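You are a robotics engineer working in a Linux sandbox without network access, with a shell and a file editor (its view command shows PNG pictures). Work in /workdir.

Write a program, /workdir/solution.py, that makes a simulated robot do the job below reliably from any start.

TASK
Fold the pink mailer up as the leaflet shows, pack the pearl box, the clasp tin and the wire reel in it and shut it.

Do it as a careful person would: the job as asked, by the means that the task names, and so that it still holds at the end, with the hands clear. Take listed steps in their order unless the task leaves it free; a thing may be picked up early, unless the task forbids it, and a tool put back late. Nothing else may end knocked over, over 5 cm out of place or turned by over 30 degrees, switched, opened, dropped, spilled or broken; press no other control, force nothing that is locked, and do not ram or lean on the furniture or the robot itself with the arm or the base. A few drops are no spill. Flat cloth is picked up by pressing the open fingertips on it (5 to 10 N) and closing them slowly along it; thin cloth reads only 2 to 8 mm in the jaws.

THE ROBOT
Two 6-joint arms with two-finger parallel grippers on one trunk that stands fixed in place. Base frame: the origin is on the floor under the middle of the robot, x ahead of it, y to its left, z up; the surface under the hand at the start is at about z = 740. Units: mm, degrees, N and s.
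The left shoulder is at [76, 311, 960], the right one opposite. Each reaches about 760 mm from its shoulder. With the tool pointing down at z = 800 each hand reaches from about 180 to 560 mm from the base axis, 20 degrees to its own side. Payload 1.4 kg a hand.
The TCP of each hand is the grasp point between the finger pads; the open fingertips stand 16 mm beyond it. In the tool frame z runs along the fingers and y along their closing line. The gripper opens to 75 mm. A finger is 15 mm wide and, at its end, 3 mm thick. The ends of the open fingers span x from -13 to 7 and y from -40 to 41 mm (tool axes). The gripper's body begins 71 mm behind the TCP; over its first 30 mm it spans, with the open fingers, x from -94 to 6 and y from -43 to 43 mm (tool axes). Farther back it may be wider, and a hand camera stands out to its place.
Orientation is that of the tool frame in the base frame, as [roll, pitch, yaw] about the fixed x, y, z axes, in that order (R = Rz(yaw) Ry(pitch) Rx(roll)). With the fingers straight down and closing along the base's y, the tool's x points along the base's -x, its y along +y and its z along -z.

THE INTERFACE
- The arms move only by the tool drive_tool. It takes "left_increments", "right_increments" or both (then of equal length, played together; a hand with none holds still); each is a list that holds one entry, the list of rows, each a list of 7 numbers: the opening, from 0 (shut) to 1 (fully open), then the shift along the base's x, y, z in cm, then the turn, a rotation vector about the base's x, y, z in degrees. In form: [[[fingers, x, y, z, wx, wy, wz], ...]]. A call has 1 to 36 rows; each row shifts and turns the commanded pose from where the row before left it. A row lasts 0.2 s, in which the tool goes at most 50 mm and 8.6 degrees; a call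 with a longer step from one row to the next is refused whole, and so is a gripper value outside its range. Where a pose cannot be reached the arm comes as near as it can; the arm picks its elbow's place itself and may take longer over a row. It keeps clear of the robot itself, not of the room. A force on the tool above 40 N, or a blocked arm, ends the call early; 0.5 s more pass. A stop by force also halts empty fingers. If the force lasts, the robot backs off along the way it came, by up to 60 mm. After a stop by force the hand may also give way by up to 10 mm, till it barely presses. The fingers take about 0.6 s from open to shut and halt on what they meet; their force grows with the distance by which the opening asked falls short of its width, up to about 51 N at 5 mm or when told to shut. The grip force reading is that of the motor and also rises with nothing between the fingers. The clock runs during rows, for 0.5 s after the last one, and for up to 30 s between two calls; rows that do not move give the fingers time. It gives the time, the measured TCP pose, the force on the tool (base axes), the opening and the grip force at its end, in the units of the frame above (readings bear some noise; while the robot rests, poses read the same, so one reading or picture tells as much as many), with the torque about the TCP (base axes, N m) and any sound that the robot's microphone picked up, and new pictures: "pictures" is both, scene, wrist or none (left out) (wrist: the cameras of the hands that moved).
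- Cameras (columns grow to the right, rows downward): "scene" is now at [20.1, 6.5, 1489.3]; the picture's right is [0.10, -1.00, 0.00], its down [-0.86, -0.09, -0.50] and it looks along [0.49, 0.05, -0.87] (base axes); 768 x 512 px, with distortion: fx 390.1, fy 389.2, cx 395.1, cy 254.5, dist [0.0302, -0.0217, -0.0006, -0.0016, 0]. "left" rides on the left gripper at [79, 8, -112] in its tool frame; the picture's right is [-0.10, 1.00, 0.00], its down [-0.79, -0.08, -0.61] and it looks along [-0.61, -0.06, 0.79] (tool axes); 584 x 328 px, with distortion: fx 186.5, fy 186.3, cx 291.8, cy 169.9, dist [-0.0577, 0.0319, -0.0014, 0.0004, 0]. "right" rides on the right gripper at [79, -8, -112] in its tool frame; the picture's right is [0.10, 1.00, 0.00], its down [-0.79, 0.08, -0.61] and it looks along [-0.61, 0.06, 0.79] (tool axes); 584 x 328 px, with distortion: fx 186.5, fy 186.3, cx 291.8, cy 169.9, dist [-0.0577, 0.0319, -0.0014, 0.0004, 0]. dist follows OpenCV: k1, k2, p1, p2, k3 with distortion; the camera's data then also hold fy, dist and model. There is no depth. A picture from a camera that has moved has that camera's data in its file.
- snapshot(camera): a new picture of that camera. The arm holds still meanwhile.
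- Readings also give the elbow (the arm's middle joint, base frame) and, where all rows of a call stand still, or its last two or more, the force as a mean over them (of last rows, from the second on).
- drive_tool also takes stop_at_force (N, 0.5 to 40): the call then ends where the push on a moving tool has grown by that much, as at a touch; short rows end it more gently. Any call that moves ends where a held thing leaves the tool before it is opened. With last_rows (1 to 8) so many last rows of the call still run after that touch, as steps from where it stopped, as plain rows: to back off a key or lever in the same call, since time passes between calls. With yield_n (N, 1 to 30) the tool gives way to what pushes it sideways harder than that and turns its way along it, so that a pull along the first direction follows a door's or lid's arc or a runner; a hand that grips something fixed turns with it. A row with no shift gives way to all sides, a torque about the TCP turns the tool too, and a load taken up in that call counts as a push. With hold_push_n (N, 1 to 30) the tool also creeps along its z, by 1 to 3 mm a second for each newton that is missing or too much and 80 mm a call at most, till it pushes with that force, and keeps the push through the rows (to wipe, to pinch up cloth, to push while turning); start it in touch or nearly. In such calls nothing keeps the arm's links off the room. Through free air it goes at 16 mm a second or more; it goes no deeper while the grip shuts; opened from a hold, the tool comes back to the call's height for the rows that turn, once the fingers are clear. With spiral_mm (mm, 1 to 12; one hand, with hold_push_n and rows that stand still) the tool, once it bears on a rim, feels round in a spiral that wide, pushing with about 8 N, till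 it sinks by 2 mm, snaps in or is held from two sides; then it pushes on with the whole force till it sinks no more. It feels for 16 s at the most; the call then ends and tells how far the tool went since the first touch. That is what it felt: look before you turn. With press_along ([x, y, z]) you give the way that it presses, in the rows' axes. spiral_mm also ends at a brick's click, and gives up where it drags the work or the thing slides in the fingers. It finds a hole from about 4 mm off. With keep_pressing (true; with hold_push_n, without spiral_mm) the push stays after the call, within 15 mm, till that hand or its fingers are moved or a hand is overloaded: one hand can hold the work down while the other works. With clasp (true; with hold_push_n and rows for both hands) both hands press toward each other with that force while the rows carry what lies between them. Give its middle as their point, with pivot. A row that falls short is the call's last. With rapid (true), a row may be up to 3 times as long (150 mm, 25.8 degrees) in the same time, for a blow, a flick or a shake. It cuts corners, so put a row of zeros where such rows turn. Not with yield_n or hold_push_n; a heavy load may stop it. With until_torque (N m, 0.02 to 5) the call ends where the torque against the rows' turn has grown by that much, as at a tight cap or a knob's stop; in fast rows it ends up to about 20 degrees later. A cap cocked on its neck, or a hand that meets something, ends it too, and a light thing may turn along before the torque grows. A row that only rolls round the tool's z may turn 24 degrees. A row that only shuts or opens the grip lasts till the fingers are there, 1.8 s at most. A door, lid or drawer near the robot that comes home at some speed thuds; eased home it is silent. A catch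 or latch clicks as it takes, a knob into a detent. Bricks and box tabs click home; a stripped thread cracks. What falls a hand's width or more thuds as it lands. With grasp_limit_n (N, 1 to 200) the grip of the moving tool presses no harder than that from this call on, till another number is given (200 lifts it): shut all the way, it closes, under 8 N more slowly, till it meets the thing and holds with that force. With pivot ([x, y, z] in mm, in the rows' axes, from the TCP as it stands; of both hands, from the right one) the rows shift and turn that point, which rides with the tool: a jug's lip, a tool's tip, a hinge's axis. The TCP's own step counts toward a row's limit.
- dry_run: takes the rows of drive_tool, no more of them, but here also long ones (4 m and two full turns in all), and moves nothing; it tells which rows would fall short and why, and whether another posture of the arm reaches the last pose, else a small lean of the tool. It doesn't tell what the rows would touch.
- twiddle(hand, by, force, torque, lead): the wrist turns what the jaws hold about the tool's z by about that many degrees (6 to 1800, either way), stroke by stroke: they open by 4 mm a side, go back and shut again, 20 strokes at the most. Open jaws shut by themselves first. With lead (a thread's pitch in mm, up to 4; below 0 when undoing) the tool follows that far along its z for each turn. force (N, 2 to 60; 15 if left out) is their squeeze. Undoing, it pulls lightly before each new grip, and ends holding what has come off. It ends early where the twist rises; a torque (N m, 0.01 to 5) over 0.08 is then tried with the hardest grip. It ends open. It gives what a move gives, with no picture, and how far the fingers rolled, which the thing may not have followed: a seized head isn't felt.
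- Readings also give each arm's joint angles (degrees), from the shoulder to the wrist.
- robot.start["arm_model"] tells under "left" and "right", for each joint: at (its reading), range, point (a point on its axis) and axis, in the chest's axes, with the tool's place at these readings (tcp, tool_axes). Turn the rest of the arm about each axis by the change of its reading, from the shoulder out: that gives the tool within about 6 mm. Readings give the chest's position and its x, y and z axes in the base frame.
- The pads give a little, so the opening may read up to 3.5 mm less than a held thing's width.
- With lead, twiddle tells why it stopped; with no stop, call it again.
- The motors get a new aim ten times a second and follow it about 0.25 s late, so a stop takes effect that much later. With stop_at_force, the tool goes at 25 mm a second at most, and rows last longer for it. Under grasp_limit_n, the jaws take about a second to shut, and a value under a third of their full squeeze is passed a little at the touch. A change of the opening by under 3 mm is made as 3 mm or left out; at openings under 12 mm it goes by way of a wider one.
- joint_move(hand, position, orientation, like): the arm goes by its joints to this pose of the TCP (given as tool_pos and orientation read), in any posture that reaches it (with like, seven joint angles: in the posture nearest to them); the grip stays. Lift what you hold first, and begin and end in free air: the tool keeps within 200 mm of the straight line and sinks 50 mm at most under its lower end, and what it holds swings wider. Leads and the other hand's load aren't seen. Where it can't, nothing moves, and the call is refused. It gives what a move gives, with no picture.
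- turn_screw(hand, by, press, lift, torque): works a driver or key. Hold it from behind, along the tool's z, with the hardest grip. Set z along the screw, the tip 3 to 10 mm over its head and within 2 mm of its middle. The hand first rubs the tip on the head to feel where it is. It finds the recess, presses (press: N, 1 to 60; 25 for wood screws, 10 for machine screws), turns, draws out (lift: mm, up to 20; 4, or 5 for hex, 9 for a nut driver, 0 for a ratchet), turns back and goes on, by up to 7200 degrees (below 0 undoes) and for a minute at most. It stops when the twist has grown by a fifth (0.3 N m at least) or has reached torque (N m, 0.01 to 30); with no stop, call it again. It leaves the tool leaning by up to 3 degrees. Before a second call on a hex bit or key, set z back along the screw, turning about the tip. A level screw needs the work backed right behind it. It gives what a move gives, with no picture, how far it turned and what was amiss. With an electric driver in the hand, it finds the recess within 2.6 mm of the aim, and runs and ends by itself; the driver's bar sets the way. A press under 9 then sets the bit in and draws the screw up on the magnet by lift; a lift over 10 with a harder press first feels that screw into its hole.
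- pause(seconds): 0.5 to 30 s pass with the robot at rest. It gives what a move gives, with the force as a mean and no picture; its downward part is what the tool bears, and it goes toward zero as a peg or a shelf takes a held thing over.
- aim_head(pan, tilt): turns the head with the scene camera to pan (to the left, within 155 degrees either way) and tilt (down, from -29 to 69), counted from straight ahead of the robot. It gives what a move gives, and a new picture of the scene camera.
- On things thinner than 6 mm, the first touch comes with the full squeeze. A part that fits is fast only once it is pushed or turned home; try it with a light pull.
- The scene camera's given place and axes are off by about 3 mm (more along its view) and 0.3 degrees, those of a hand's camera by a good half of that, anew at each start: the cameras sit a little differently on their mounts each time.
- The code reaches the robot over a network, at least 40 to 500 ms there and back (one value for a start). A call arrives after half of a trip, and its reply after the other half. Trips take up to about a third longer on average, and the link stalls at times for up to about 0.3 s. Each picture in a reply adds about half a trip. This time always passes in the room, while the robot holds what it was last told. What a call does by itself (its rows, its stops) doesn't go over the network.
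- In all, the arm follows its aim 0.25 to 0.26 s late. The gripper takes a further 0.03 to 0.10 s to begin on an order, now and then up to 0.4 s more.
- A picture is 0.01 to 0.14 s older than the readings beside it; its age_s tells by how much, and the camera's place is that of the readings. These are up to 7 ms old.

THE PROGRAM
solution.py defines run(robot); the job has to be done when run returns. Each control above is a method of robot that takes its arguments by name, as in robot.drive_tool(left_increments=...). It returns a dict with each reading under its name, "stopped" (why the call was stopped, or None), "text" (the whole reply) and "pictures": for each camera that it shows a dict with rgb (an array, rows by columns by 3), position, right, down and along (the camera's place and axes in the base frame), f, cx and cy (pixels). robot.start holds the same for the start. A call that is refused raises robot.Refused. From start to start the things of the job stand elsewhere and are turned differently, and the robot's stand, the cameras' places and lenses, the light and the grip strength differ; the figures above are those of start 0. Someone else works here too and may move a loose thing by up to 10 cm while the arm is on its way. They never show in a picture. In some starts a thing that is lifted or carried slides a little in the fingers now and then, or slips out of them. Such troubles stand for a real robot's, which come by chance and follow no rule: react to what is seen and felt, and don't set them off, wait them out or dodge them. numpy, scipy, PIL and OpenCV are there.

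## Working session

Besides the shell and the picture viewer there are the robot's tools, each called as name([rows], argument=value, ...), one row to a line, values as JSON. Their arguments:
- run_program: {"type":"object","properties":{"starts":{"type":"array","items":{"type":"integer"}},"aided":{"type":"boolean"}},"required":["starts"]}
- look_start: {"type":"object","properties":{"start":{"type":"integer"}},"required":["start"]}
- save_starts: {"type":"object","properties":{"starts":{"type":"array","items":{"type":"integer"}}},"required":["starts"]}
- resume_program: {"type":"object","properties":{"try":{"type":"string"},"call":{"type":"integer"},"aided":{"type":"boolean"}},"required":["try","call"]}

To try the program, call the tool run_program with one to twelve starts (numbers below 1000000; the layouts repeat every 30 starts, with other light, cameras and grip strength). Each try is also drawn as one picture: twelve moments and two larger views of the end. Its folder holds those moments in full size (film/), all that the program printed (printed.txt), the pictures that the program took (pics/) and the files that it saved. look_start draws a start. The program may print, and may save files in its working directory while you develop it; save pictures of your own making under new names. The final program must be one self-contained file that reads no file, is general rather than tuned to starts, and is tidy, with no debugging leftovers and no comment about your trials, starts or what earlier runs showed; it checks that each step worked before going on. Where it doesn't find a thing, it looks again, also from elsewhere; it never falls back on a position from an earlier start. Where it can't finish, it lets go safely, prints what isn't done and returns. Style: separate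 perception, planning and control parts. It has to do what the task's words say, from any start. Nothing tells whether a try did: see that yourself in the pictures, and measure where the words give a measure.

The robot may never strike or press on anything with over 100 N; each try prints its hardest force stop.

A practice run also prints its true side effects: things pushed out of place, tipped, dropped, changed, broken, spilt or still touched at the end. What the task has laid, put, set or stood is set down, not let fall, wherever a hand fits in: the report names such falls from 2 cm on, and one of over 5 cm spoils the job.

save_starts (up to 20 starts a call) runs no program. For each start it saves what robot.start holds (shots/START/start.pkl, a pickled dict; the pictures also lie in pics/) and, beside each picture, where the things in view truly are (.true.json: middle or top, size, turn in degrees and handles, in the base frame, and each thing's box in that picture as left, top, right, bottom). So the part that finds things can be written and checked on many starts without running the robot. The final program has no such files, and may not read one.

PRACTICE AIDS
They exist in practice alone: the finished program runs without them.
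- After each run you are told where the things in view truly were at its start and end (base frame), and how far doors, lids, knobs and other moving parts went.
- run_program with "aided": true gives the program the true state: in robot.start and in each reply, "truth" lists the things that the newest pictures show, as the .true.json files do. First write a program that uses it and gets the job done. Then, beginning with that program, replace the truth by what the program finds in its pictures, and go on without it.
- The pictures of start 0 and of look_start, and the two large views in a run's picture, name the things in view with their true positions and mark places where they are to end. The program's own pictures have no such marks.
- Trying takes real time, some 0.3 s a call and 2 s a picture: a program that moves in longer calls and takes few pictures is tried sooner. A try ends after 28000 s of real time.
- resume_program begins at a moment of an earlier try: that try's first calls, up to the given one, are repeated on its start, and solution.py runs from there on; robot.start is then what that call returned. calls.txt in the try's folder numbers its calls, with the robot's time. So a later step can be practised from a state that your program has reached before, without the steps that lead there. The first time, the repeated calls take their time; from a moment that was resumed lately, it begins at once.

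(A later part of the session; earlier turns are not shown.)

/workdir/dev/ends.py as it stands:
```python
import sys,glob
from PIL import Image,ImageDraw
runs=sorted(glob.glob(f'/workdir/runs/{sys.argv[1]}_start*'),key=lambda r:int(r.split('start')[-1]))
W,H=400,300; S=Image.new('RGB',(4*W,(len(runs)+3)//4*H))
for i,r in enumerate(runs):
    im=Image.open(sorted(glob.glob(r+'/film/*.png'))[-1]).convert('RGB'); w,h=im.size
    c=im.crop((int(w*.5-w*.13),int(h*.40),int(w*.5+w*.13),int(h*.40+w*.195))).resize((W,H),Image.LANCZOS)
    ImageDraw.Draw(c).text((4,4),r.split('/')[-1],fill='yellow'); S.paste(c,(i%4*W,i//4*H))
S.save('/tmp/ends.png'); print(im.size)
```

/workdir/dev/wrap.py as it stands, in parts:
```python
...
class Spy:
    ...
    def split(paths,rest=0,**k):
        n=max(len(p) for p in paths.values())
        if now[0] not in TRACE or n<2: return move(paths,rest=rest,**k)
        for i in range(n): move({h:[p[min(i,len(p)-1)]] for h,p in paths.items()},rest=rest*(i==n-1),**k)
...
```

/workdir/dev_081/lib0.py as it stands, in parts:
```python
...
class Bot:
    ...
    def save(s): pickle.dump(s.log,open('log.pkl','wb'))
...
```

run_program(starts=[113,114,115,116,117,118,119,120,121,122,123,124])

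```text
start 113: the program ran to its end; ended at 1366 s after 634 calls; force stops 0; side effects: none; picture: runs/164_start113/film.png
truly, at the start (base frame, mm): pink mailer middle [462.0, 33.0, 741.0], turned -136.0 degrees; pearl box middle [612.0, 365.0, 748.0], turned -67.0 degrees; pink mailer inside top [465.0, 30.0, 743.0], turned -136.0 degrees; clasp tin middle [452.0, 272.0, 748.0], turned 104.0 degrees; wire reel middle [447.0, -290.0, 748.0], turned -135.0 degrees; pink mailer right inner wall middle [320.0, -107.0, 741.0], turned to 0.0 degrees (shut 90.0, open 0.0); pink mailer right wall top middle [345.0, -83.0, 741.0], turned to 0.0 degrees (shut 90.0, open 0.0); pink mailer right outer wall middle [369.0, -58.0, 741.0], turned to -0.0 degrees (shut 90.0, open 0.0); pink mailer left front ear middle [487.0, 179.0, 741.0], turned to -0.0 degrees (shut 90.0, open 0.0); pink mailer front wall middle [401.0, 95.0, 741.0], turned to 0.0 degrees (shut 90.0, open 0.0); pink mailer right front ear middle [316.0, 11.0, 741.0], turned to -0.0 degrees (shut 90.0, open 0.0); pink mailer right back ear middle [437.0, -113.0, 741.0], turned to 0.0 degrees (shut 90.0, open 0.0); pink mailer left outer wall middle [555.0, 124.0, 741.0], turned to -0.0 degrees (shut 90.0, open 0.0); pink mailer right lid wing middle [506.0, -169.0, 741.0], turned to 0.0 degrees (shut 90.0, open 0.0); pink mailer left wall top middle [580.0, 148.0, 741.0], turned to 0.0 degrees (shut 90.0, open 0.0); pink mailer back wall middle [524.0, -30.0, 741.0], turned to -0.0 degrees (shut 90.0, open 0.0)
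truly, at the end (base frame, mm): 
truly, parts that move: pink mailer right inner wall turns from 90 (shut) to 0 (open) degrees: 0 at the start, 0 to 106 on the way, 95.2 at the end; pink mailer right wall top turns from 90 (shut) to 0 (open) degrees: 0 at the start, -0.2 to 99 on the way, 84.2 at the end; pink mailer right outer wall turns from 90 (shut) to 0 (open) degrees: -0 at the start, -0.1 to 90.4 on the way, 89.6 at the end; pink mailer left front ear turns from 90 (shut) to 0 (open) degrees: -0 at the start, -26.5 to 161.7 on the way, 89.5 at the end; pink mailer front wall turns from 90 (shut) to 0 (open) degrees: 0 at the start, 0 to 146 on the way, 89.2 at the end; pink mailer right front ear turns from 90 (shut) to 0 (open) degrees: -0 at the start, -26.5 to 159.4 on the way, 89.5 at the end; pink mailer right back ear turns from 90 (shut) to 0 (open) degrees: 0 at the start, -59.1 to 156.7 on the way, 89.5 at the end; pink mailer left outer wall turns from 90 (shut) to 0 (open) degrees: -0 at the start, -0.1 to 90.4 on the way, 89.6 at the end
The mailer is folded, packed and shut.

start 114: the program ran to its end; ended at 1562 s after 698 calls; force stops 0; side effects: none; picture: runs/164_start114/film.png
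truly, at the start (base frame, mm): pink mailer middle [461.0, -42.0, 741.0], turned -125.0 degrees; pearl box middle [341.0, 184.0, 748.0], turned -98.0 degrees; pink mailer inside top [464.0, -44.0, 743.0], turned -125.0 degrees; clasp tin middle [598.0, 325.0, 748.0], turned -156.0 degrees; wire reel middle [487.0, -345.0, 748.0], turned 100.0 degrees; pink mailer right front ear middle [321.0, -91.0, 741.0], turned to -0.0 degrees (shut 90.0, open 0.0); pink mailer right wall top middle [367.0, -178.0, 741.0], turned to 0.0 degrees (shut 90.0, open 0.0); pink mailer right outer wall middle [387.0, -149.0, 741.0], turned to -0.0 degrees (shut 90.0, open 0.0); pink mailer right inner wall middle [347.0, -206.0, 741.0], turned to 0.0 degrees (shut 90.0, open 0.0); pink mailer front wall middle [389.0, 8.0, 741.0], turned to 0.0 degrees (shut 90.0, open 0.0); pink mailer right back ear middle [464.0, -190.0, 741.0], turned to 0.0 degrees (shut 90.0, open 0.0); pink mailer back wall middle [533.0, -92.0, 741.0], turned to -0.0 degrees (shut 90.0, open 0.0); pink mailer right lid wing middle [542.0, -232.0, 741.0], turned to 0.0 degrees (shut 90.0, open 0.0); pink mailer left front ear middle [458.0, 106.0, 741.0], turned to -0.0 degrees (shut 90.0, open 0.0); pink mailer left outer wall middle [535.0, 65.0, 741.0], turned to -0.0 degrees (shut 90.0, open 0.0); pink mailer lid middle [604.0, -141.0, 741.0], turned to -0.0 degrees (shut 90.0, open 0.0)
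truly, at the end (base frame, mm): 
truly, parts that move: pink mailer right front ear turns from 90 (shut) to 0 (open) degrees: -0 at the start, -38.4 to 157.3 on the way, 89.5 at the end; pink mailer right wall top turns from 90 (shut) to 0 (open) degrees: 0 at the start, -0.3 to 99.1 on the way, 83 at the end; pink mailer right outer wall turns from 90 (shut) to 0 (open) degrees: -0 at the start, -0.1 to 90.4 on the way, 89.6 at the end; pink mailer right inner wall turns from 90 (shut) to 0 (open) degrees: 0 at the start, 0 to 103.4 on the way, 96.4 at the end; pink mailer front wall turns from 90 (shut) to 0 (open) degrees: 0 at the start, 0 to 149.4 on the way, 89.2 at the end; pink mailer right back ear turns from 90 (shut) to 0 (open) degrees: 0 at the start, -64.9 to 154.8 on the way, 89.5 at the end; pink mailer back wall turns from 90 (shut) to 0 (open) degrees: -0 at the start, -0.1 to 157.1 on the way, 91.2 at the end; pink mailer right lid wing turns from 90 (shut) to 0 (open) degrees: 0 at the start, -16.4 to 91 on the way, 89 at the end
The mailer is folded, packed and shut.

start 115: the program ran to its end; ended at 1635 s after 662 calls; force stops 1, the hardest at 40 N; side effects: none; picture: runs/164_start115/film.png
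truly, at the start (base frame, mm): pink mailer middle [511.0, 191.0, 741.0], turned 33.0 degrees; pearl box middle [383.0, 567.0, 748.0], turned -57.0 degrees; pink mailer inside top [508.0, 194.0, 743.0], turned 33.0 degrees; clasp tin middle [539.0, 522.0, 748.0], turned 67.0 degrees; wire reel middle [467.0, -198.0, 748.0], turned 155.0 degrees; pink mailer left inner wall middle [344.0, 82.0, 741.0], turned to 0.0 degrees (shut 90.0, open 0.0); pink mailer left wall top middle [372.0, 101.0, 741.0], turned to 0.0 degrees (shut 90.0, open 0.0); pink mailer left outer wall middle [402.0, 120.0, 741.0], turned to -0.0 degrees (shut 90.0, open 0.0); pink mailer left lid wing middle [323.0, 277.0, 741.0], turned to 0.0 degrees (shut 90.0, open 0.0); pink mailer left back ear middle [363.0, 198.0, 741.0], turned to 0.0 degrees (shut 90.0, open 0.0); pink mailer left front ear middle [457.0, 52.0, 741.0], turned to -0.0 degrees (shut 90.0, open 0.0); pink mailer lid middle [415.0, 337.0, 741.0], turned to -0.0 degrees (shut 90.0, open 0.0); pink mailer tuck flap middle [370.0, 406.0, 741.0], turned to -0.0 degrees (shut 90.0, open 0.0); pink mailer back wall middle [462.0, 264.0, 741.0], turned to -0.0 degrees (shut 90.0, open 0.0); pink mailer right lid wing middle [507.0, 397.0, 741.0], turned to 0.0 degrees (shut 90.0, open 0.0); pink mailer front wall middle [558.0, 117.0, 741.0], turned to 0.0 degrees (shut 90.0, open 0.0)
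truly, at the end (base frame, mm): 
truly, parts that move: pink mailer left inner wall turns from 90 (shut) to 0 (open) degrees: 0 at the start, -0.1 to 110.3 on the way, 96.7 at the end; pink mailer left wall top turns from 90 (shut) to 0 (open) degrees: 0 at the start, -0.3 to 98.6 on the way, 82.6 at the end; pink mailer left outer wall turns from 90 (shut) to 0 (open) degrees: -0 at the start, -0.1 to 90.4 on the way, 89.6 at the end; pink mailer left lid wing turns from 90 (shut) to 0 (open) degrees: 0 at the start, 0 to 92.3 on the way, 89 at the end; pink mailer left back ear turns from 90 (shut) to 0 (open) degrees: 0 at the start, -70.5 to 155.4 on the way, 89.5 at the end; pink mailer left front ear turns from 90 (shut) to 0 (open) degrees: -0 at the start, -20.1 to 160.3 on the way, 89.5 at the end; pink mailer lid turns from 90 (shut) to 0 (open) degrees: -0 at the start, -40.3 to 91.2 on the way, 91.2 at the end; pink mailer tuck flap turns from 90 (shut) to 0 (open) degrees: -0 at the start, -1.4 to 119.7 on the way, 88.4 at the end
The mailer is folded, packed and shut.

start 116: the program ran to its end; ended at 1516 s after 686 calls; force stops 0; side effects: none; picture: runs/164_start116/film.png
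truly, at the start (base frame, mm): pink mailer middle [384.0, 91.0, 741.0], turned -101.0 degrees; pearl box middle [293.0, 481.0, 748.0], turned -104.0 degrees; pink mailer inside top [388.0, 91.0, 743.0], turned -101.0 degrees; clasp tin middle [301.0, 369.0, 748.0], turned -86.0 degrees; wire reel middle [452.0, -239.0, 748.0], turned -92.0 degrees; pink mailer right front ear middle [277.0, -10.0, 741.0], turned to -0.0 degrees (shut 90.0, open 0.0); pink mailer left inner wall middle [421.0, 287.0, 741.0], turned to 0.0 degrees (shut 90.0, open 0.0); pink mailer right outer wall middle [361.0, -36.0, 741.0], turned to -0.0 degrees (shut 90.0, open 0.0); pink mailer left front ear middle [321.0, 225.0, 741.0], turned to -0.0 degrees (shut 90.0, open 0.0); pink mailer left wall top middle [415.0, 254.0, 741.0], turned to 0.0 degrees (shut 90.0, open 0.0); pink mailer right wall top middle [354.0, -71.0, 741.0], turned to 0.0 degrees (shut 90.0, open 0.0); pink mailer front wall middle [298.0, 108.0, 741.0], turned to 0.0 degrees (shut 90.0, open 0.0); pink mailer left outer wall middle [408.0, 219.0, 741.0], turned to -0.0 degrees (shut 90.0, open 0.0); pink mailer right inner wall middle [348.0, -104.0, 741.0], turned to 0.0 degrees (shut 90.0, open 0.0); pink mailer right back ear middle [448.0, -42.0, 741.0], turned to 0.0 degrees (shut 90.0, open 0.0); pink mailer left back ear middle [492.0, 193.0, 741.0], turned to 0.0 degrees (shut 90.0, open 0.0)
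truly, at the end (base frame, mm): 
truly, parts that move: pink mailer right front ear turns from 90 (shut) to 0 (open) degrees: -0 at the start, -22.5 to 159.8 on the way, 89.5 at the end; pink mailer left inner wall turns from 90 (shut) to 0 (open) degrees: 0 at the start, 0 to 111.8 on the way, 98.1 at the end; pink mailer right outer wall turns from 90 (shut) to 0 (open) degrees: -0 at the start, -0.2 to 90.4 on the way, 89.6 at the end; pink mailer left front ear turns from 90 (shut) to 0 (open) degrees: -0 at the start, -22.5 to 155.5 on the way, 89.5 at the end; pink mailer left wall top turns from 90 (shut) to 0 (open) degrees: 0 at the start, 0 to 92.1 on the way, 81.2 at the end; pink mailer right wall top turns from 90 (shut) to 0 (open) degrees: 0 at the start, -0.2 to 99.3 on the way, 83.8 at the end; pink mailer front wall turns from 90 (shut) to 0 (open) degrees: 0 at the start, 0 to 144.7 on the way, 89.2 at the end; pink mailer left outer wall turns from 90 (shut) to 0 (open) degrees: -0 at the start, -0.2 to 90.4 on the way, 89.6 at the end
The mailer is folded, packed and shut.

start 117: the program ran to its end; ended at 1394 s after 622 calls; force stops 0; side effects: none; picture: runs/164_start117/film.png
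truly, at the start (base frame, mm): pink mailer middle [449.0, -20.0, 741.0], turned -85.0 degrees; pearl box middle [375.0, 267.0, 748.0], turned 97.0 degrees; pink mailer inside top [453.0, -19.0, 743.0], turned -85.0 degrees; clasp tin middle [408.0, 431.0, 748.0], turned -54.0 degrees; wire reel middle [524.0, -398.0, 748.0], turned -23.0 degrees; pink mailer left front ear middle [353.0, 93.0, 741.0], turned to -0.0 degrees (shut 90.0, open 0.0); pink mailer left inner wall middle [433.0, 179.0, 741.0], turned to 0.0 degrees (shut 90.0, open 0.0); pink mailer left wall top middle [436.0, 145.0, 741.0], turned to 0.0 degrees (shut 90.0, open 0.0); pink mailer left outer wall middle [438.0, 110.0, 741.0], turned to -0.0 degrees (shut 90.0, open 0.0); pink mailer right front ear middle [373.0, -146.0, 741.0], turned to -0.0 degrees (shut 90.0, open 0.0); pink mailer front wall middle [362.0, -27.0, 741.0], turned to 0.0 degrees (shut 90.0, open 0.0); pink mailer right outer wall middle [460.0, -149.0, 741.0], turned to -0.0 degrees (shut 90.0, open 0.0); pink mailer left back ear middle [526.0, 107.0, 741.0], turned to 0.0 degrees (shut 90.0, open 0.0); pink mailer right wall top middle [463.0, -184.0, 741.0], turned to 0.0 degrees (shut 90.0, open 0.0); pink mailer right inner wall middle [466.0, -218.0, 741.0], turned to 0.0 degrees (shut 90.0, open 0.0); pink mailer right back ear middle [546.0, -132.0, 741.0], turned to 0.0 degrees (shut 90.0, open 0.0)
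truly, at the end (base frame, mm): 
truly, parts that move: pink mailer left front ear turns from 90 (shut) to 0 (open) degrees: -0 at the start, -24.2 to 155.1 on the way, 89.5 at the end; pink mailer left inner wall turns from 90 (shut) to 0 (open) degrees: 0 at the start, 0 to 111.6 on the way, 98.5 at the end; pink mailer left wall top turns from 90 (shut) to 0 (open) degrees: 0 at the start, -0.4 to 94.6 on the way, 80.8 at the end; pink mailer left outer wall turns from 90 (shut) to 0 (open) degrees: -0 at the start, -0.1 to 90.4 on the way, 89.6 at the end; pink mailer right front ear turns from 90 (shut) to 0 (open) degrees: -0 at the start, -24.2 to 160.2 on the way, 89.5 at the end; pink mailer front wall turns from 90 (shut) to 0 (open) degrees: 0 at the start, 0 to 145.2 on the way, 89.2 at the end; pink mailer right outer wall turns from 90 (shut) to 0 (open) degrees: -0 at the start, -0.1 to 90.4 on the way, 89.6 at the end; pink mailer left back ear turns from 90 (shut) to 0 (open) degrees: 0 at the start, -57.4 to 159.5 on the way, 89.5 at the end
The mailer is folded, packed and shut.

start 118: the program ran to its end; ended at 1770 s after 688 calls; force stops 0; side effects: none; picture: runs/164_start118/film.png
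truly, at the start (base frame, mm): pink mailer middle [327.0, 26.0, 741.0], turned -67.0 degrees; pearl box middle [367.0, 294.0, 748.0], turned 52.0 degrees; pink mailer inside top [331.0, 28.0, 743.0], turned -67.0 degrees; clasp tin middle [391.0, 425.0, 748.0], turned -2.0 degrees; wire reel middle [442.0, -225.0, 748.0], turned -56.0 degrees; pink mailer front wall middle [246.0, -8.0, 741.0], turned to 0.0 degrees (shut 90.0, open 0.0); pink mailer right front ear middle [294.0, -118.0, 741.0], turned to -0.0 degrees (shut 90.0, open 0.0); pink mailer left front ear middle [200.0, 103.0, 741.0], turned to -0.0 degrees (shut 90.0, open 0.0); pink mailer right outer wall middle [378.0, -94.0, 741.0], turned to -0.0 degrees (shut 90.0, open 0.0); pink mailer left inner wall middle [249.0, 209.0, 741.0], turned to 0.0 degrees (shut 90.0, open 0.0); pink mailer left wall top middle [263.0, 178.0, 741.0], turned to 0.0 degrees (shut 90.0, open 0.0); pink mailer left back ear middle [360.0, 170.0, 741.0], turned to 0.0 degrees (shut 90.0, open 0.0); pink mailer left outer wall middle [276.0, 146.0, 741.0], turned to -0.0 degrees (shut 90.0, open 0.0); pink mailer back wall middle [408.0, 60.0, 741.0], turned to -0.0 degrees (shut 90.0, open 0.0); pink mailer right wall top middle [391.0, -126.0, 741.0], turned to 0.0 degrees (shut 90.0, open 0.0); pink mailer left lid wing middle [445.0, 196.0, 741.0], turned to 0.0 degrees (shut 90.0, open 0.0)
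truly, at the end (base frame, mm): 
truly, parts that move: pink mailer front wall turns from 90 (shut) to 0 (open) degrees: 0 at the start, 0 to 146.9 on the way, 89.2 at the end; pink mailer right front ear turns from 90 (shut) to 0 (open) degrees: -0 at the start, -27.9 to 159.4 on the way, 89.5 at the end; pink mailer left front ear turns from 90 (shut) to 0 (open) degrees: -0 at the start, -27.9 to 162.8 on the way, 89.5 at the end; pink mailer right outer wall turns from 90 (shut) to 0 (open) degrees: -0 at the start, -0.1 to 90.4 on the way, 89.6 at the end; pink mailer left inner wall turns from 90 (shut) to 0 (open) degrees: 0 at the start, -0.1 to 111.5 on the way, 96.3 at the end; pink mailer left wall top turns from 90 (shut) to 0 (open) degrees: 0 at the start, -0.9 to 98.5 on the way, 83 at the end; pink mailer left back ear turns from 90 (shut) to 0 (open) degrees: 0 at the start, -71.7 to 151.7 on the way, 89.5 at the end; pink mailer left outer wall turns from 90 (shut) to 0 (open) degrees: -0 at the start, -0.1 to 90.4 on the way, 89.6 at the end
The mailer is folded, packed and shut.

start 119: the program ran to its end; ended at 1530 s after 694 calls; force stops 0; side effects: none; picture: runs/164_start119/film.png
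truly, at the start (base frame, mm): pink mailer middle [473.0, 31.0, 741.0], turned -65.0 degrees; pearl box middle [410.0, 314.0, 748.0], turned -34.0 degrees; pink mailer inside top [477.0, 33.0, 743.0], turned -65.0 degrees; clasp tin middle [635.0, 306.0, 748.0], turned 80.0 degrees; wire reel middle [630.0, -265.0, 748.0], turned -48.0 degrees; pink mailer left inner wall middle [389.0, 211.0, 741.0], turned to 0.0 degrees (shut 90.0, open 0.0); pink mailer left wall top middle [403.0, 180.0, 741.0], turned to 0.0 degrees (shut 90.0, open 0.0); pink mailer left outer wall middle [418.0, 149.0, 741.0], turned to -0.0 degrees (shut 90.0, open 0.0); pink mailer left front ear middle [344.0, 103.0, 741.0], turned to -0.0 degrees (shut 90.0, open 0.0); pink mailer left back ear middle [501.0, 177.0, 741.0], turned to 0.0 degrees (shut 90.0, open 0.0); pink mailer front wall middle [394.0, -6.0, 741.0], turned to 0.0 degrees (shut 90.0, open 0.0); pink mailer right front ear middle [446.0, -114.0, 741.0], turned to -0.0 degrees (shut 90.0, open 0.0); pink mailer left lid wing middle [585.0, 205.0, 741.0], turned to 0.0 degrees (shut 90.0, open 0.0); pink mailer back wall middle [553.0, 69.0, 741.0], turned to -0.0 degrees (shut 90.0, open 0.0); pink mailer lid middle [631.0, 106.0, 741.0], turned to -0.0 degrees (shut 90.0, open 0.0); pink mailer right outer wall middle [529.0, -86.0, 741.0], turned to -0.0 degrees (shut 90.0, open 0.0)
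truly, at the end (base frame, mm): 
truly, parts that move: pink mailer left inner wall turns from 90 (shut) to 0 (open) degrees: 0 at the start, 0 to 111.7 on the way, 97.8 at the end; pink mailer left wall top turns from 90 (shut) to 0 (open) degrees: 0 at the start, -0.5 to 94 on the way, 81.6 at the end; pink mailer left outer wall turns from 90 (shut) to 0 (open) degrees: -0 at the start, -0.4 to 90.5 on the way, 89.6 at the end; pink mailer left front ear turns from 90 (shut) to 0 (open) degrees: -0 at the start, -23.7 to 158.9 on the way, 89.5 at the end; pink mailer left back ear turns from 90 (shut) to 0 (open) degrees: 0 at the start, -69.3 to 158.3 on the way, 89.5 at the end; pink mailer front wall turns from 90 (shut) to 0 (open) degrees: 0 at the start, 0 to 145 on the way, 89.2 at the end; pink mailer right front ear turns from 90 (shut) to 0 (open) degrees: -0 at the start, -23.7 to 156 on the way, 89.5 at the end; pink mailer left lid wing turns from 90 (shut) to 0 (open) degrees: 0 at the start, 0 to 92.6 on the way, 88.9 at the end
The mailer is folded, packed and shut.

start 120: the program ran to its end; ended at 1444 s after 614 calls; force stops 0; side effects: none; picture: runs/164_start120/film.png
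truly, at the start (base frame, mm): pink mailer middle [439.0, -56.0, 741.0], turned -143.0 degrees; pearl box middle [451.0, 373.0, 748.0], turned -125.0 degrees; pink mailer inside top [441.0, -59.0, 743.0], turned -143.0 degrees; clasp tin middle [552.0, 259.0, 748.0], turned -92.0 degrees; wire reel middle [483.0, -372.0, 748.0], turned -82.0 degrees; pink mailer front wall middle [385.0, 13.0, 741.0], turned to 0.0 degrees (shut 90.0, open 0.0); pink mailer left front ear middle [481.0, 86.0, 741.0], turned to -0.0 degrees (shut 90.0, open 0.0); pink mailer right front ear middle [291.0, -60.0, 741.0], turned to -0.0 degrees (shut 90.0, open 0.0); pink mailer left outer wall middle [542.0, 23.0, 741.0], turned to -0.0 degrees (shut 90.0, open 0.0); pink mailer right outer wall middle [335.0, -135.0, 741.0], turned to -0.0 degrees (shut 90.0, open 0.0); pink mailer left wall top middle [570.0, 44.0, 741.0], turned to 0.0 degrees (shut 90.0, open 0.0); pink mailer right wall top middle [308.0, -156.0, 741.0], turned to -0.0 degrees (shut 90.0, open 0.0); pink mailer left inner wall middle [597.0, 65.0, 741.0], turned to 0.0 degrees (shut 90.0, open 0.0); pink mailer right inner wall middle [281.0, -177.0, 741.0], turned to -0.0 degrees (shut 90.0, open 0.0); pink mailer back wall middle [492.0, -126.0, 741.0], turned to -0.0 degrees (shut 90.0, open 0.0); pink mailer right lid wing middle [457.0, -262.0, 741.0], turned to 0.0 degrees (shut 90.0, open 0.0)
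truly, at the end (base frame, mm): 
truly, parts that move: pink mailer front wall turns from 90 (shut) to 0 (open) degrees: 0 at the start, 0 to 146 on the way, 89.2 at the end; pink mailer left front ear turns from 90 (shut) to 0 (open) degrees: -0 at the start, -26.6 to 159.5 on the way, 89.5 at the end; pink mailer right front ear turns from 90 (shut) to 0 (open) degrees: -0 at the start, -26.6 to 157 on the way, 89.5 at the end; pink mailer left outer wall turns from 90 (shut) to 0 (open) degrees: -0 at the start, -0.1 to 90.4 on the way, 89.6 at the end; pink mailer right outer wall turns from 90 (shut) to 0 (open) degrees: -0 at the start, -0.2 to 90.4 on the way, 89.6 at the end; pink mailer left wall top turns from 90 (shut) to 0 (open) degrees: 0 at the start, 0 to 94.3 on the way, 80.9 at the end; pink mailer right wall top turns from 90 (shut) to 0 (open) degrees: -0 at the start, -0.1 to 99.2 on the way, 84 at the end; pink mailer left inner wall turns from 90 (shut) to 0 (open) degrees: 0 at the start, -0.1 to 110.5 on the way, 98.4 at the end
The mailer is folded, packed and shut.

start 121: the program ran to its end; ended at 1808 s after 800 calls; force stops 1, the hardest at 40 N; side effects: none; picture: runs/164_start121/film.png
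truly, at the start (base frame, mm): pink mailer middle [311.0, -32.0, 741.0], turned -104.0 degrees; pearl box middle [287.0, 280.0, 748.0], turned -44.0 degrees; pink mailer inside top [315.0, -33.0, 743.0], turned -104.0 degrees; clasp tin middle [491.0, 281.0, 748.0], turned 100.0 degrees; wire reel middle [413.0, -388.0, 748.0], turned 118.0 degrees; pink mailer left inner wall middle [360.0, 161.0, 741.0], turned to 0.0 degrees (shut 90.0, open 0.0); pink mailer left wall top middle [352.0, 128.0, 741.0], turned to 0.0 degrees (shut 90.0, open 0.0); pink mailer left outer wall middle [343.0, 94.0, 741.0], turned to -0.0 degrees (shut 90.0, open 0.0); pink mailer left front ear middle [257.0, 105.0, 741.0], turned to -0.0 degrees (shut 90.0, open 0.0); pink mailer right outer wall middle [280.0, -158.0, 741.0], turned to -0.0 degrees (shut 90.0, open 0.0); pink mailer right back ear middle [366.0, -170.0, 741.0], turned to 0.0 degrees (shut 90.0, open 0.0); pink mailer back wall middle [397.0, -54.0, 741.0], turned to -0.0 degrees (shut 90.0, open 0.0); pink mailer right wall top middle [271.0, -192.0, 741.0], turned to 0.0 degrees (shut 90.0, open 0.0); pink mailer left back ear middle [425.0, 63.0, 741.0], turned to 0.0 degrees (shut 90.0, open 0.0); pink mailer right front ear middle [198.0, -127.0, 741.0], turned to -0.0 degrees (shut 90.0, open 0.0); pink mailer front wall middle [226.0, -11.0, 741.0], turned to 0.0 degrees (shut 90.0, open 0.0)
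truly, at the end (base frame, mm): 
truly, parts that move: pink mailer left inner wall turns from 90 (shut) to 0 (open) degrees: 0 at the start, 0 to 111.4 on the way, 98.5 at the end; pink mailer left wall top turns from 90 (shut) to 0 (open) degrees: 0 at the start, -0.5 to 99.2 on the way, 80.8 at the end; pink mailer left outer wall turns from 90 (shut) to 0 (open) degrees: -0 at the start, -0.1 to 90.4 on the way, 89.6 at the end; pink mailer left front ear turns from 90 (shut) to 0 (open) degrees: -0 at the start, -40.4 to 158.9 on the way, 89.5 at the end; pink mailer right outer wall turns from 90 (shut) to 0 (open) degrees: -0 at the start, -0.2 to 90.4 on the way, 89.6 at the end; pink mailer right back ear turns from 90 (shut) to 0 (open) degrees: 0 at the start, -55.6 to 150.2 on the way, 89.5 at the end; pink mailer back wall turns from 90 (shut) to 0 (open) degrees: -0 at the start, -0.1 to 154.1 on the way, 91.2 at the end; pink mailer right wall top turns from 90 (shut) to 0 (open) degrees: 0 at the start, -0.1 to 99.2 on the way, 82.9 at the end
The mailer is folded, packed and shut.

start 122: the program ran to its end; ended at 1643 s after 673 calls; force stops 0; side effects: none; picture: runs/164_start122/film.png
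truly, at the start (base frame, mm): pink mailer middle [440.0, -151.0, 741.0], turned 79.0 degrees; pearl box middle [343.0, 224.0, 748.0], turned 34.0 degrees; pink mailer inside top [436.0, -150.0, 743.0], turned 79.0 degrees; clasp tin middle [603.0, 267.0, 748.0], turned -155.0 degrees; wire reel middle [497.0, -429.0, 748.0], turned 131.0 degrees; pink mailer back wall middle [353.0, -135.0, 741.0], turned to -0.0 degrees (shut 90.0, open 0.0); pink mailer left back ear middle [332.0, -253.0, 741.0], turned to 0.0 degrees (shut 90.0, open 0.0); pink mailer lid middle [268.0, -119.0, 741.0], turned to -0.0 degrees (shut 90.0, open 0.0); pink mailer left lid wing middle [247.0, -227.0, 741.0], turned to 0.0 degrees (shut 90.0, open 0.0); pink mailer left outer wall middle [416.0, -279.0, 741.0], turned to -0.0 degrees (shut 90.0, open 0.0); pink mailer right lid wing middle [288.0, -10.0, 741.0], turned to 0.0 degrees (shut 90.0, open 0.0); pink mailer left wall top middle [409.0, -313.0, 741.0], turned to 0.0 degrees (shut 90.0, open 0.0); pink mailer right back ear middle [377.0, -17.0, 741.0], turned to 0.0 degrees (shut 90.0, open 0.0); pink mailer front wall middle [526.0, -167.0, 741.0], turned to 0.0 degrees (shut 90.0, open 0.0); pink mailer left inner wall middle [403.0, -347.0, 741.0], turned to 0.0 degrees (shut 90.0, open 0.0); pink mailer tuck flap middle [187.0, -103.0, 741.0], turned to -0.0 degrees (shut 90.0, open 0.0)
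truly, at the end (base frame, mm): 
truly, parts that move: pink mailer back wall turns from 90 (shut) to 0 (open) degrees: -0 at the start, -0.1 to 158.6 on the way, 91.2 at the end; pink mailer left back ear turns from 90 (shut) to 0 (open) degrees: 0 at the start, -70.3 to 154.3 on the way, 89.5 at the end; pink mailer lid turns from 90 (shut) to 0 (open) degrees: -0 at the start, -42 to 91.2 on the way, 91.2 at the end; pink mailer left lid wing turns from 90 (shut) to 0 (open) degrees: 0 at the start, -1.5 to 91 on the way, 89 at the end; pink mailer left outer wall turns from 90 (shut) to 0 (open) degrees: -0 at the start, -0.3 to 90.4 on the way, 89.6 at the end; pink mailer right lid wing turns from 90 (shut) to 0 (open) degrees: 0 at the start, -18.1 to 91 on the way, 89 at the end; pink mailer left wall top turns from 90 (shut) to 0 (open) degrees: 0 at the start, 0 to 99 on the way, 82 at the end; pink mailer right back ear turns from 90 (shut) to 0 (open) degrees: 0 at the start, -70.3 to 152.1 on the way, 89.5 at the end
The mailer is folded, packed and shut.

start 123: the program ran to its end; ended at 1465 s after 617 calls; force stops 0; side effects: none; picture: runs/164_start123/film.png
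truly, at the start (base frame, mm): pink mailer middle [360.0, 81.0, 741.0], turned -101.0 degrees; pearl box middle [483.0, 364.0, 748.0], turned 34.0 degrees; pink mailer inside top [364.0, 81.0, 743.0], turned -101.0 degrees; clasp tin middle [375.0, 389.0, 748.0], turned -152.0 degrees; wire reel middle [511.0, -336.0, 748.0], turned -61.0 degrees; pink mailer right front ear middle [253.0, -21.0, 741.0], turned to -0.0 degrees (shut 90.0, open 0.0); pink mailer left front ear middle [297.0, 215.0, 741.0], turned to -0.0 degrees (shut 90.0, open 0.0); pink mailer right outer wall middle [336.0, -46.0, 741.0], turned to -0.0 degrees (shut 90.0, open 0.0); pink mailer right wall top middle [330.0, -81.0, 741.0], turned to 0.0 degrees (shut 90.0, open 0.0); pink mailer right inner wall middle [323.0, -114.0, 741.0], turned to 0.0 degrees (shut 90.0, open 0.0); pink mailer left wall top middle [390.0, 243.0, 741.0], turned to 0.0 degrees (shut 90.0, open 0.0); pink mailer left inner wall middle [396.0, 277.0, 741.0], turned to 0.0 degrees (shut 90.0, open 0.0); pink mailer left outer wall middle [384.0, 209.0, 741.0], turned to -0.0 degrees (shut 90.0, open 0.0); pink mailer front wall middle [274.0, 97.0, 741.0], turned to 0.0 degrees (shut 90.0, open 0.0); pink mailer right back ear middle [423.0, -52.0, 741.0], turned to 0.0 degrees (shut 90.0, open 0.0); pink mailer back wall middle [446.0, 65.0, 741.0], turned to -0.0 degrees (shut 90.0, open 0.0)
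truly, at the end (base frame, mm): 
truly, parts that move: pink mailer right front ear turns from 90 (shut) to 0 (open) degrees: -0 at the start, -18.2 to 160.6 on the way, 89.5 at the end; pink mailer left front ear turns from 90 (shut) to 0 (open) degrees: -0 at the start, -18.2 to 155.2 on the way, 89.5 at the end; pink mailer right outer wall turns from 90 (shut) to 0 (open) degrees: -0 at the start, -0.1 to 90.4 on the way, 89.6 at the end; pink mailer right wall top turns from 90 (shut) to 0 (open) degrees: 0 at the start, -0.4 to 99.3 on the way, 82.7 at the end; pink mailer right inner wall turns from 90 (shut) to 0 (open) degrees: 0 at the start, -0.6 to 110.5 on the way, 96.6 at the end; pink mailer left wall top turns from 90 (shut) to 0 (open) degrees: 0 at the start, -0.3 to 97.1 on the way, 82 at the end; pink mailer left inner wall turns from 90 (shut) to 0 (open) degrees: 0 at the start, -0.1 to 111.4 on the way, 97.3 at the end; pink mailer left outer wall turns from 90 (shut) to 0 (open) degrees: -0 at the start, -0.1 to 90.4 on the way, 89.6 at the end
The mailer is folded, packed and shut.

start 124: the program ran to its end; ended at 1614 s after 668 calls; force stops 1, the hardest at 40 N; side effects: none; picture: runs/164_start124/film.png
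truly, at the start (base frame, mm): pink mailer middle [412.0, 240.0, 741.0], turned -83.0 degrees; pearl box middle [485.0, 560.0, 748.0], turned 31.0 degrees; pink mailer inside top [416.0, 240.0, 743.0], turned -83.0 degrees; clasp tin middle [618.0, 470.0, 748.0], turned 13.0 degrees; wire reel middle [597.0, -83.0, 748.0], turned -99.0 degrees; pink mailer right front ear middle [340.0, 111.0, 741.0], turned to -0.0 degrees (shut 90.0, open 0.0); pink mailer left front ear middle [313.0, 349.0, 741.0], turned to -0.0 degrees (shut 90.0, open 0.0); pink mailer left inner wall middle [389.0, 438.0, 741.0], turned to 0.0 degrees (shut 90.0, open 0.0); pink mailer left wall top middle [393.0, 404.0, 741.0], turned to 0.0 degrees (shut 90.0, open 0.0); pink mailer right inner wall middle [435.0, 42.0, 741.0], turned to 0.0 degrees (shut 90.0, open 0.0); pink mailer right wall top middle [431.0, 76.0, 741.0], turned to 0.0 degrees (shut 90.0, open 0.0); pink mailer left outer wall middle [397.0, 369.0, 741.0], turned to -0.0 degrees (shut 90.0, open 0.0); pink mailer right outer wall middle [427.0, 111.0, 741.0], turned to -0.0 degrees (shut 90.0, open 0.0); pink mailer front wall middle [325.0, 230.0, 741.0], turned to 0.0 degrees (shut 90.0, open 0.0); pink mailer left back ear middle [485.0, 369.0, 741.0], turned to 0.0 degrees (shut 90.0, open 0.0); pink mailer right back ear middle [512.0, 131.0, 741.0], turned to 0.0 degrees (shut 90.0, open 0.0)
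truly, at the end (base frame, mm): 
truly, parts that move: pink mailer right front ear turns from 90 (shut) to 0 (open) degrees: -0 at the start, -26.2 to 159.9 on the way, 89.5 at the end; pink mailer left front ear turns from 90 (shut) to 0 (open) degrees: -0 at the start, -26.2 to 158.9 on the way, 89.5 at the end; pink mailer left inner wall turns from 90 (shut) to 0 (open) degrees: 0 at the start, 0 to 107.8 on the way, 95.8 at the end; pink mailer left wall top turns from 90 (shut) to 0 (open) degrees: 0 at the start, -0.3 to 98.9 on the way, 83.5 at the end; pink mailer right inner wall turns from 90 (shut) to 0 (open) degrees: 0 at the start, -0.3 to 109.4 on the way, 96.4 at the end; pink mailer right wall top turns from 90 (shut) to 0 (open) degrees: 0 at the start, -0.2 to 99.2 on the way, 82.9 at the end; pink mailer left outer wall turns from 90 (shut) to 0 (open) degrees: -0 at the start, -0.1 to 90.4 on the way, 89.6 at the end; pink mailer right outer wall turns from 90 (shut) to 0 (open) degrees: -0 at the start, -0.1 to 90.4 on the way, 89.6 at the end
The mailer is folded, packed and shut.
```

```bash
cd /workdir && python3 dev/ends.py 164; ls runs/164_start113 runs/164_start113/film; ls runs/164_start113/pics | tail -30 | tr '\n' ' '; echo; tail -5 runs/164_start113/calls.txt | cut -c1-200; for r in runs/164_*; do echo $r $(grep -ci "left the tool\|thud" $r/calls.txt); done
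```

```text
(640, 400)
runs/164_start113:
calls.txt
film
film.png
pics
printed.txt
solution.py

runs/164_start113/film:
00_0s.png
01_120s.png
02_311s.png
03_532s.png
04_722s.png
05_866s.png
06_1002s.png
07_1112s.png
08_1174s.png
09_1293s.png
10_1314s.png
11_1366s.png
598_right.json 598_right.png 600_scene.json 600_scene.png 613_scene.json 613_scene.png 614_right.json 614_right.png 627_scene.json 627_scene.png 628_left.json 628_left.png 629_right.json 629_right.png 632_scene.json 632_scene.png 644_scene.json 644_scene.png 654_scene.json 654_scene.png 655_left.json 655_left.png 656_right.json 656_right.png 665_scene.json 665_scene.png 666_left.json 666_left.png 667_right.json 667_right.png 
630 1360.8 s drive_tool
631 1360.9 s snapshot
632 1361.4 s snapshot
633 1361.7 s snapshot
634 1365.8 s drive_tool
runs/164_start113 0
runs/164_start114 0
runs/164_start115 0
runs/164_start116 0
runs/164_start117 0
runs/164_start118 0
runs/164_start119 0
runs/164_start120 0
runs/164_start121 0
runs/164_start122 0
runs/164_start123 0
runs/164_start124 0
```

View /tmp/ends.png

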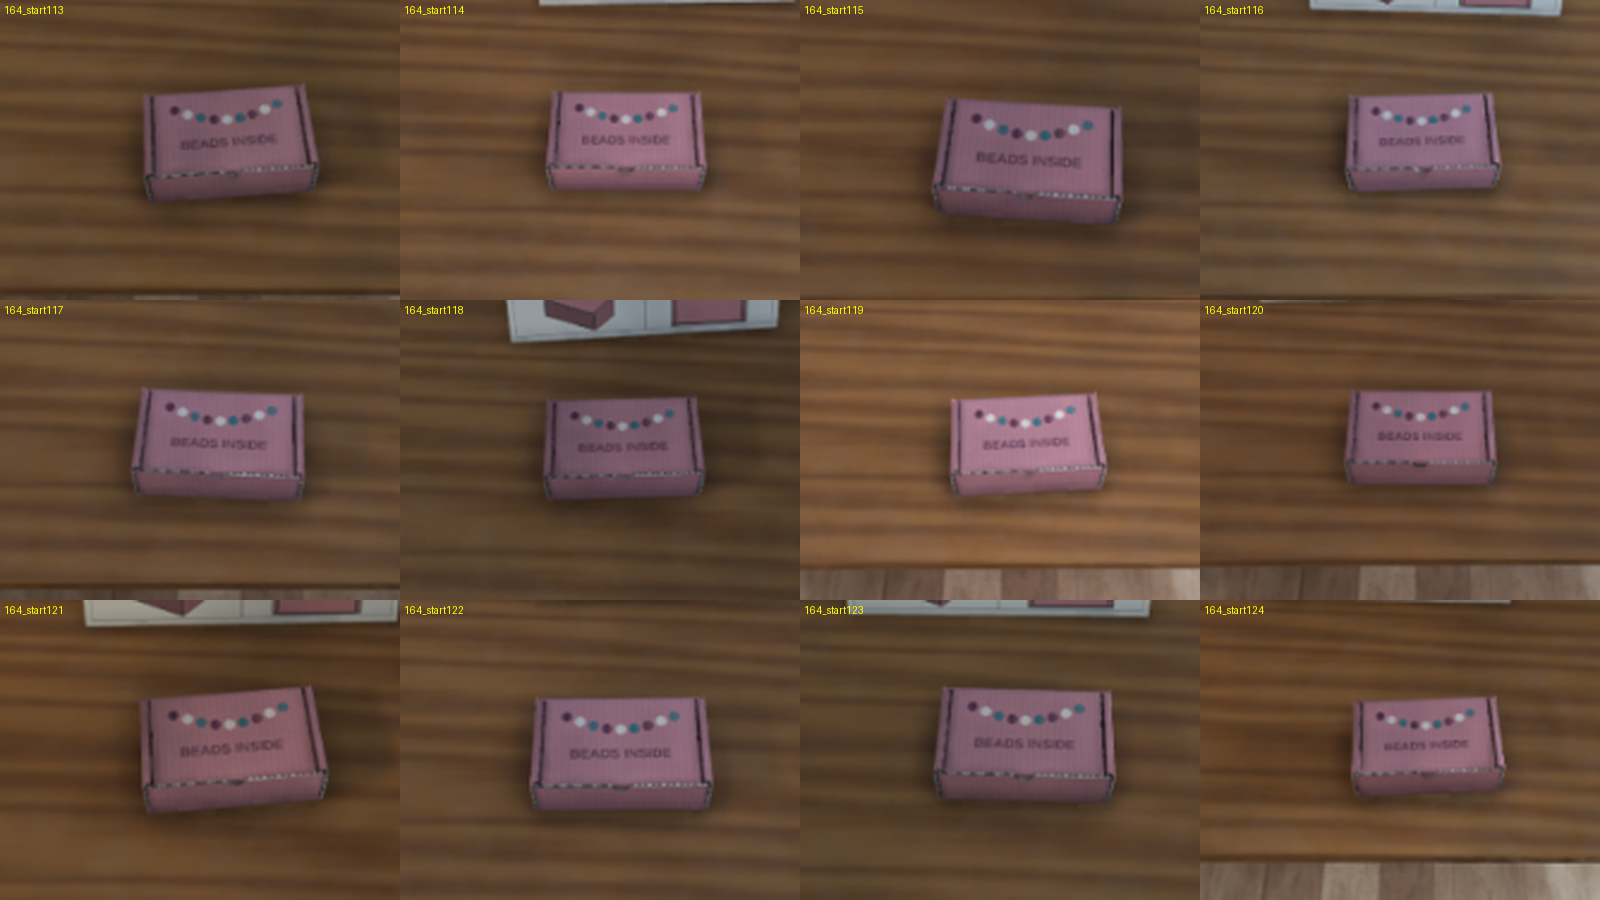

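```bash
cd /workdir && python3 - <<'P'
import glob,json
from PIL import Image,ImageDraw
S=Image.new('RGB',(1600,900))
for i,r in enumerate(sorted(glob.glob('runs/164_*'))):
    fs=sorted(glob.glob(r+'/pics/*_scene.png'),key=lambda f:int(f.split('/')[-1].split('_')[0]))
    f=fs[-11]; im=Image.open(f).convert('RGB').crop((300,140,540,320)).resize((400,300),Image.LANCZOS)
    ImageDraw.Draw(im).text((4,4),r[5:]+' '+f.split('/')[-1],fill='yellow'); S.paste(im,(i%4*400,i//4*300))
S.save('/tmp/a.png')
P
```

```text
(no output)
```

View /tmp/a.png

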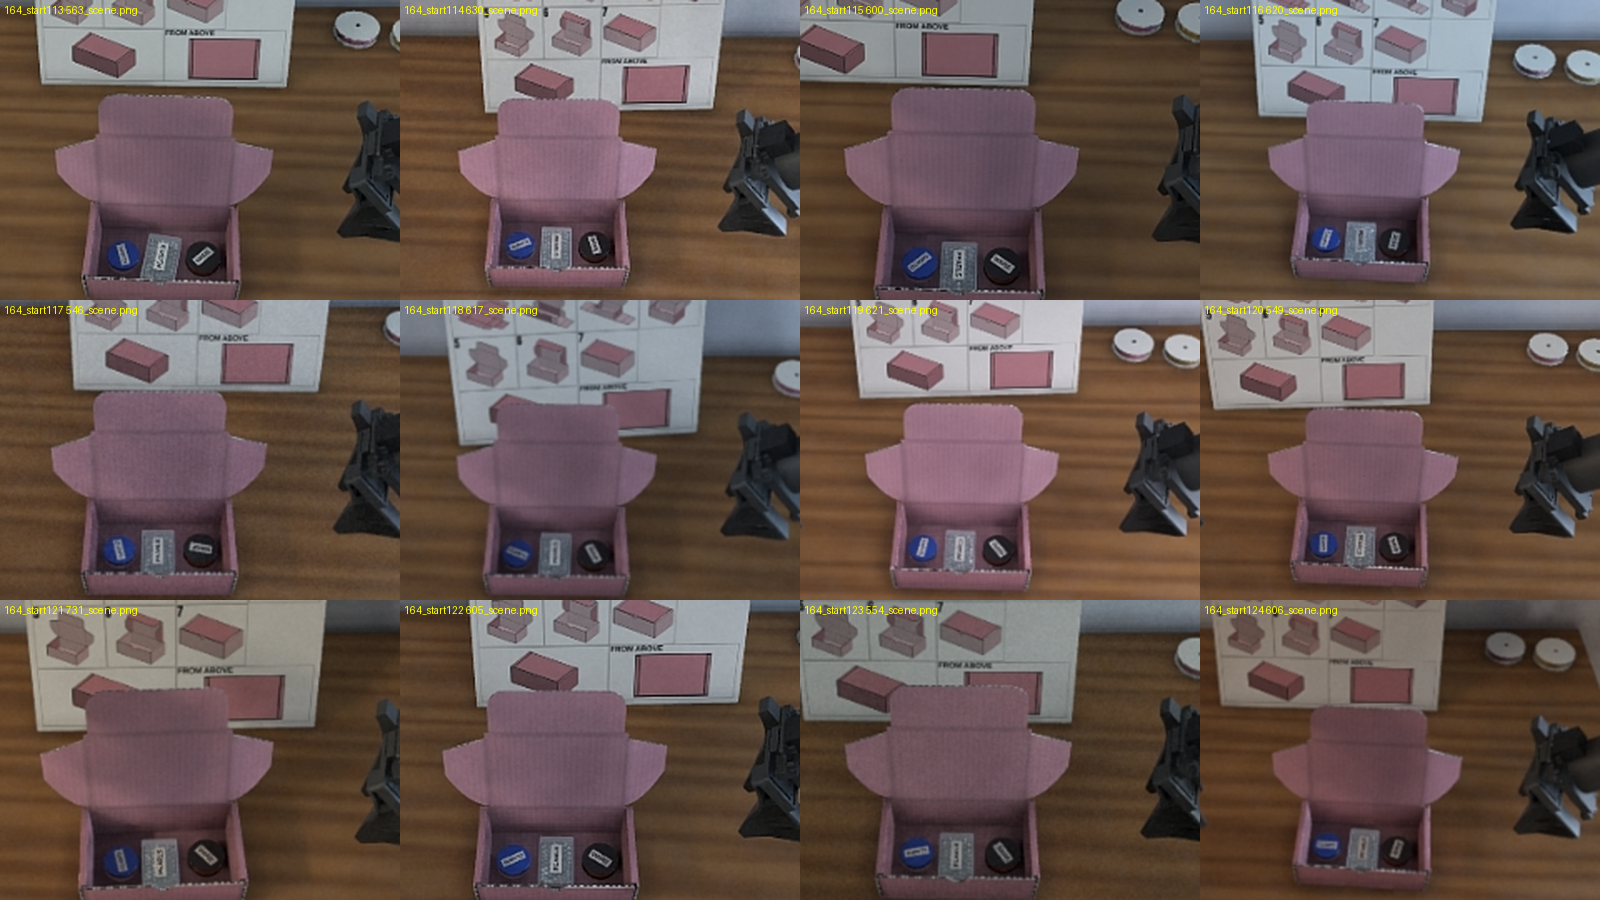

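View /workdir/runs/164_start121/film.png

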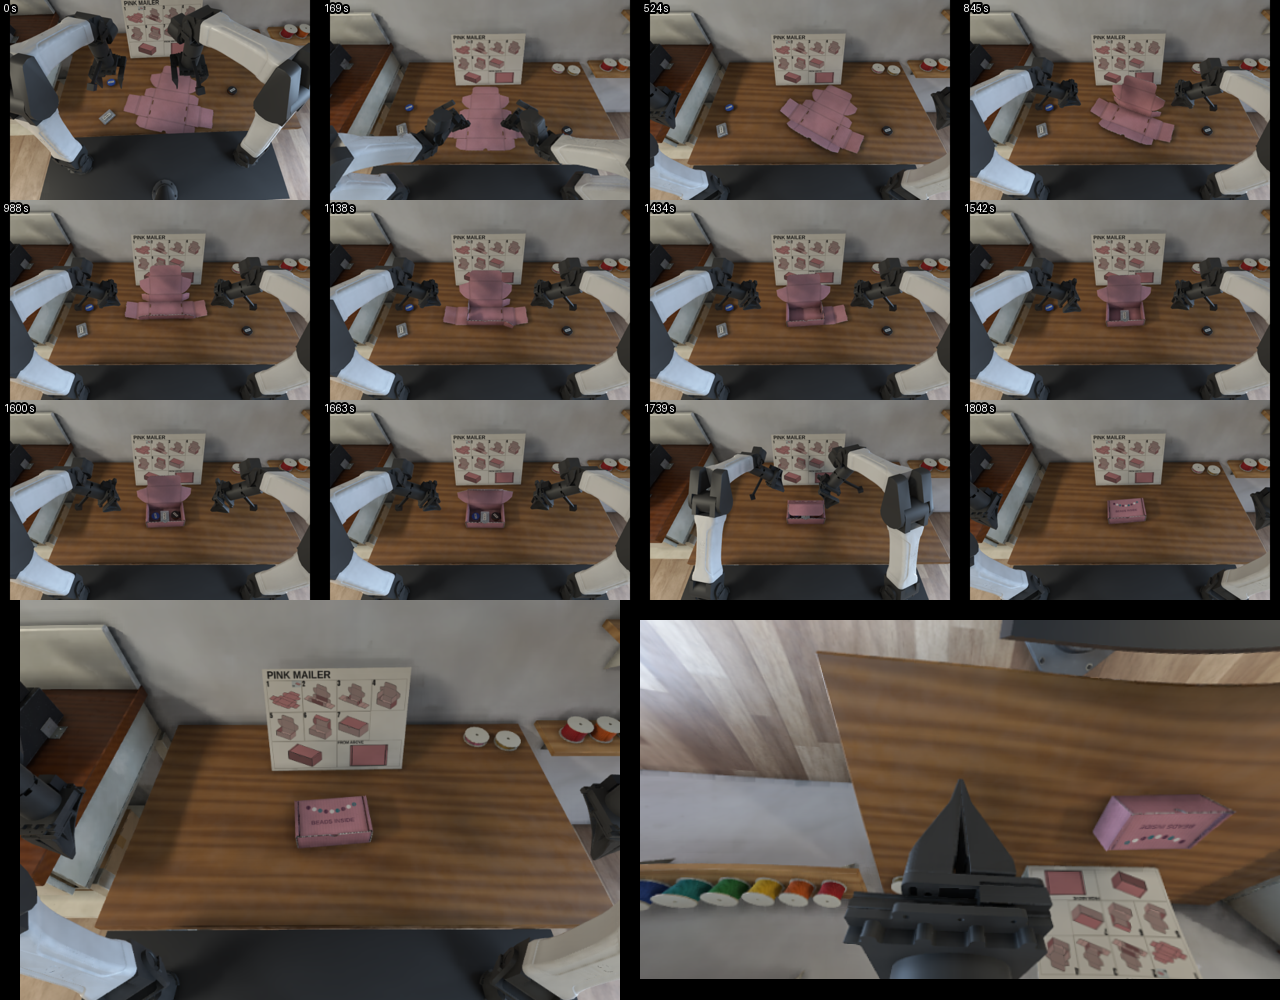

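```bash
cd /workdir && md5sum solution.py runs/164_start124/solution.py && grep -nE "^(import|from) " solution.py; grep -nE "[^_a-z.]open\(|pickle|truth|np\.(load|save)|imread|imwrite|TODO|debug" solution.py; grep -n "print(" solution.py; awk 'length>120' solution.py | wc -l; sed -n 1,16p solution.py
```

```text
13b538dc805fcc5e1dc2e224edbf3226  solution.py
13b538dc805fcc5e1dc2e224edbf3226  runs/164_start124/solution.py
7:import re
8:from contextlib import suppress
9:from dataclasses import dataclass, field, replace
10:from itertools import product
12:import cv2
13:import numpy as np
14:from scipy.ndimage import binary_fill_holes, map_coordinates
15:from scipy.optimize import least_squares
16:from scipy.spatial.transform import Rotation
2396:            print(f"Stopped: {trouble}. Not done: " + "; ".join(name for name, _ in steps[index:]) + ".")
2398:    print("The mailer is folded, packed and shut.")
0
"""Folds a roll-end mailer from its flat blank, packs three things in it and shuts it.

Parts: geometry and models, perception, planning, control, and the job itself.
Units are mm, degrees and N. The mailer's own frame has X to the right of someone
who faces its front wall, Y towards the lid and Z up from the table.
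"""
import re
from contextlib import suppress
from dataclasses import dataclass, field, replace
from itertools import product

import cv2
import numpy as np
from scipy.ndimage import binary_fill_holes, map_coordinates
from scipy.optimize import least_squares
from scipy.spatial.transform import Rotation
```

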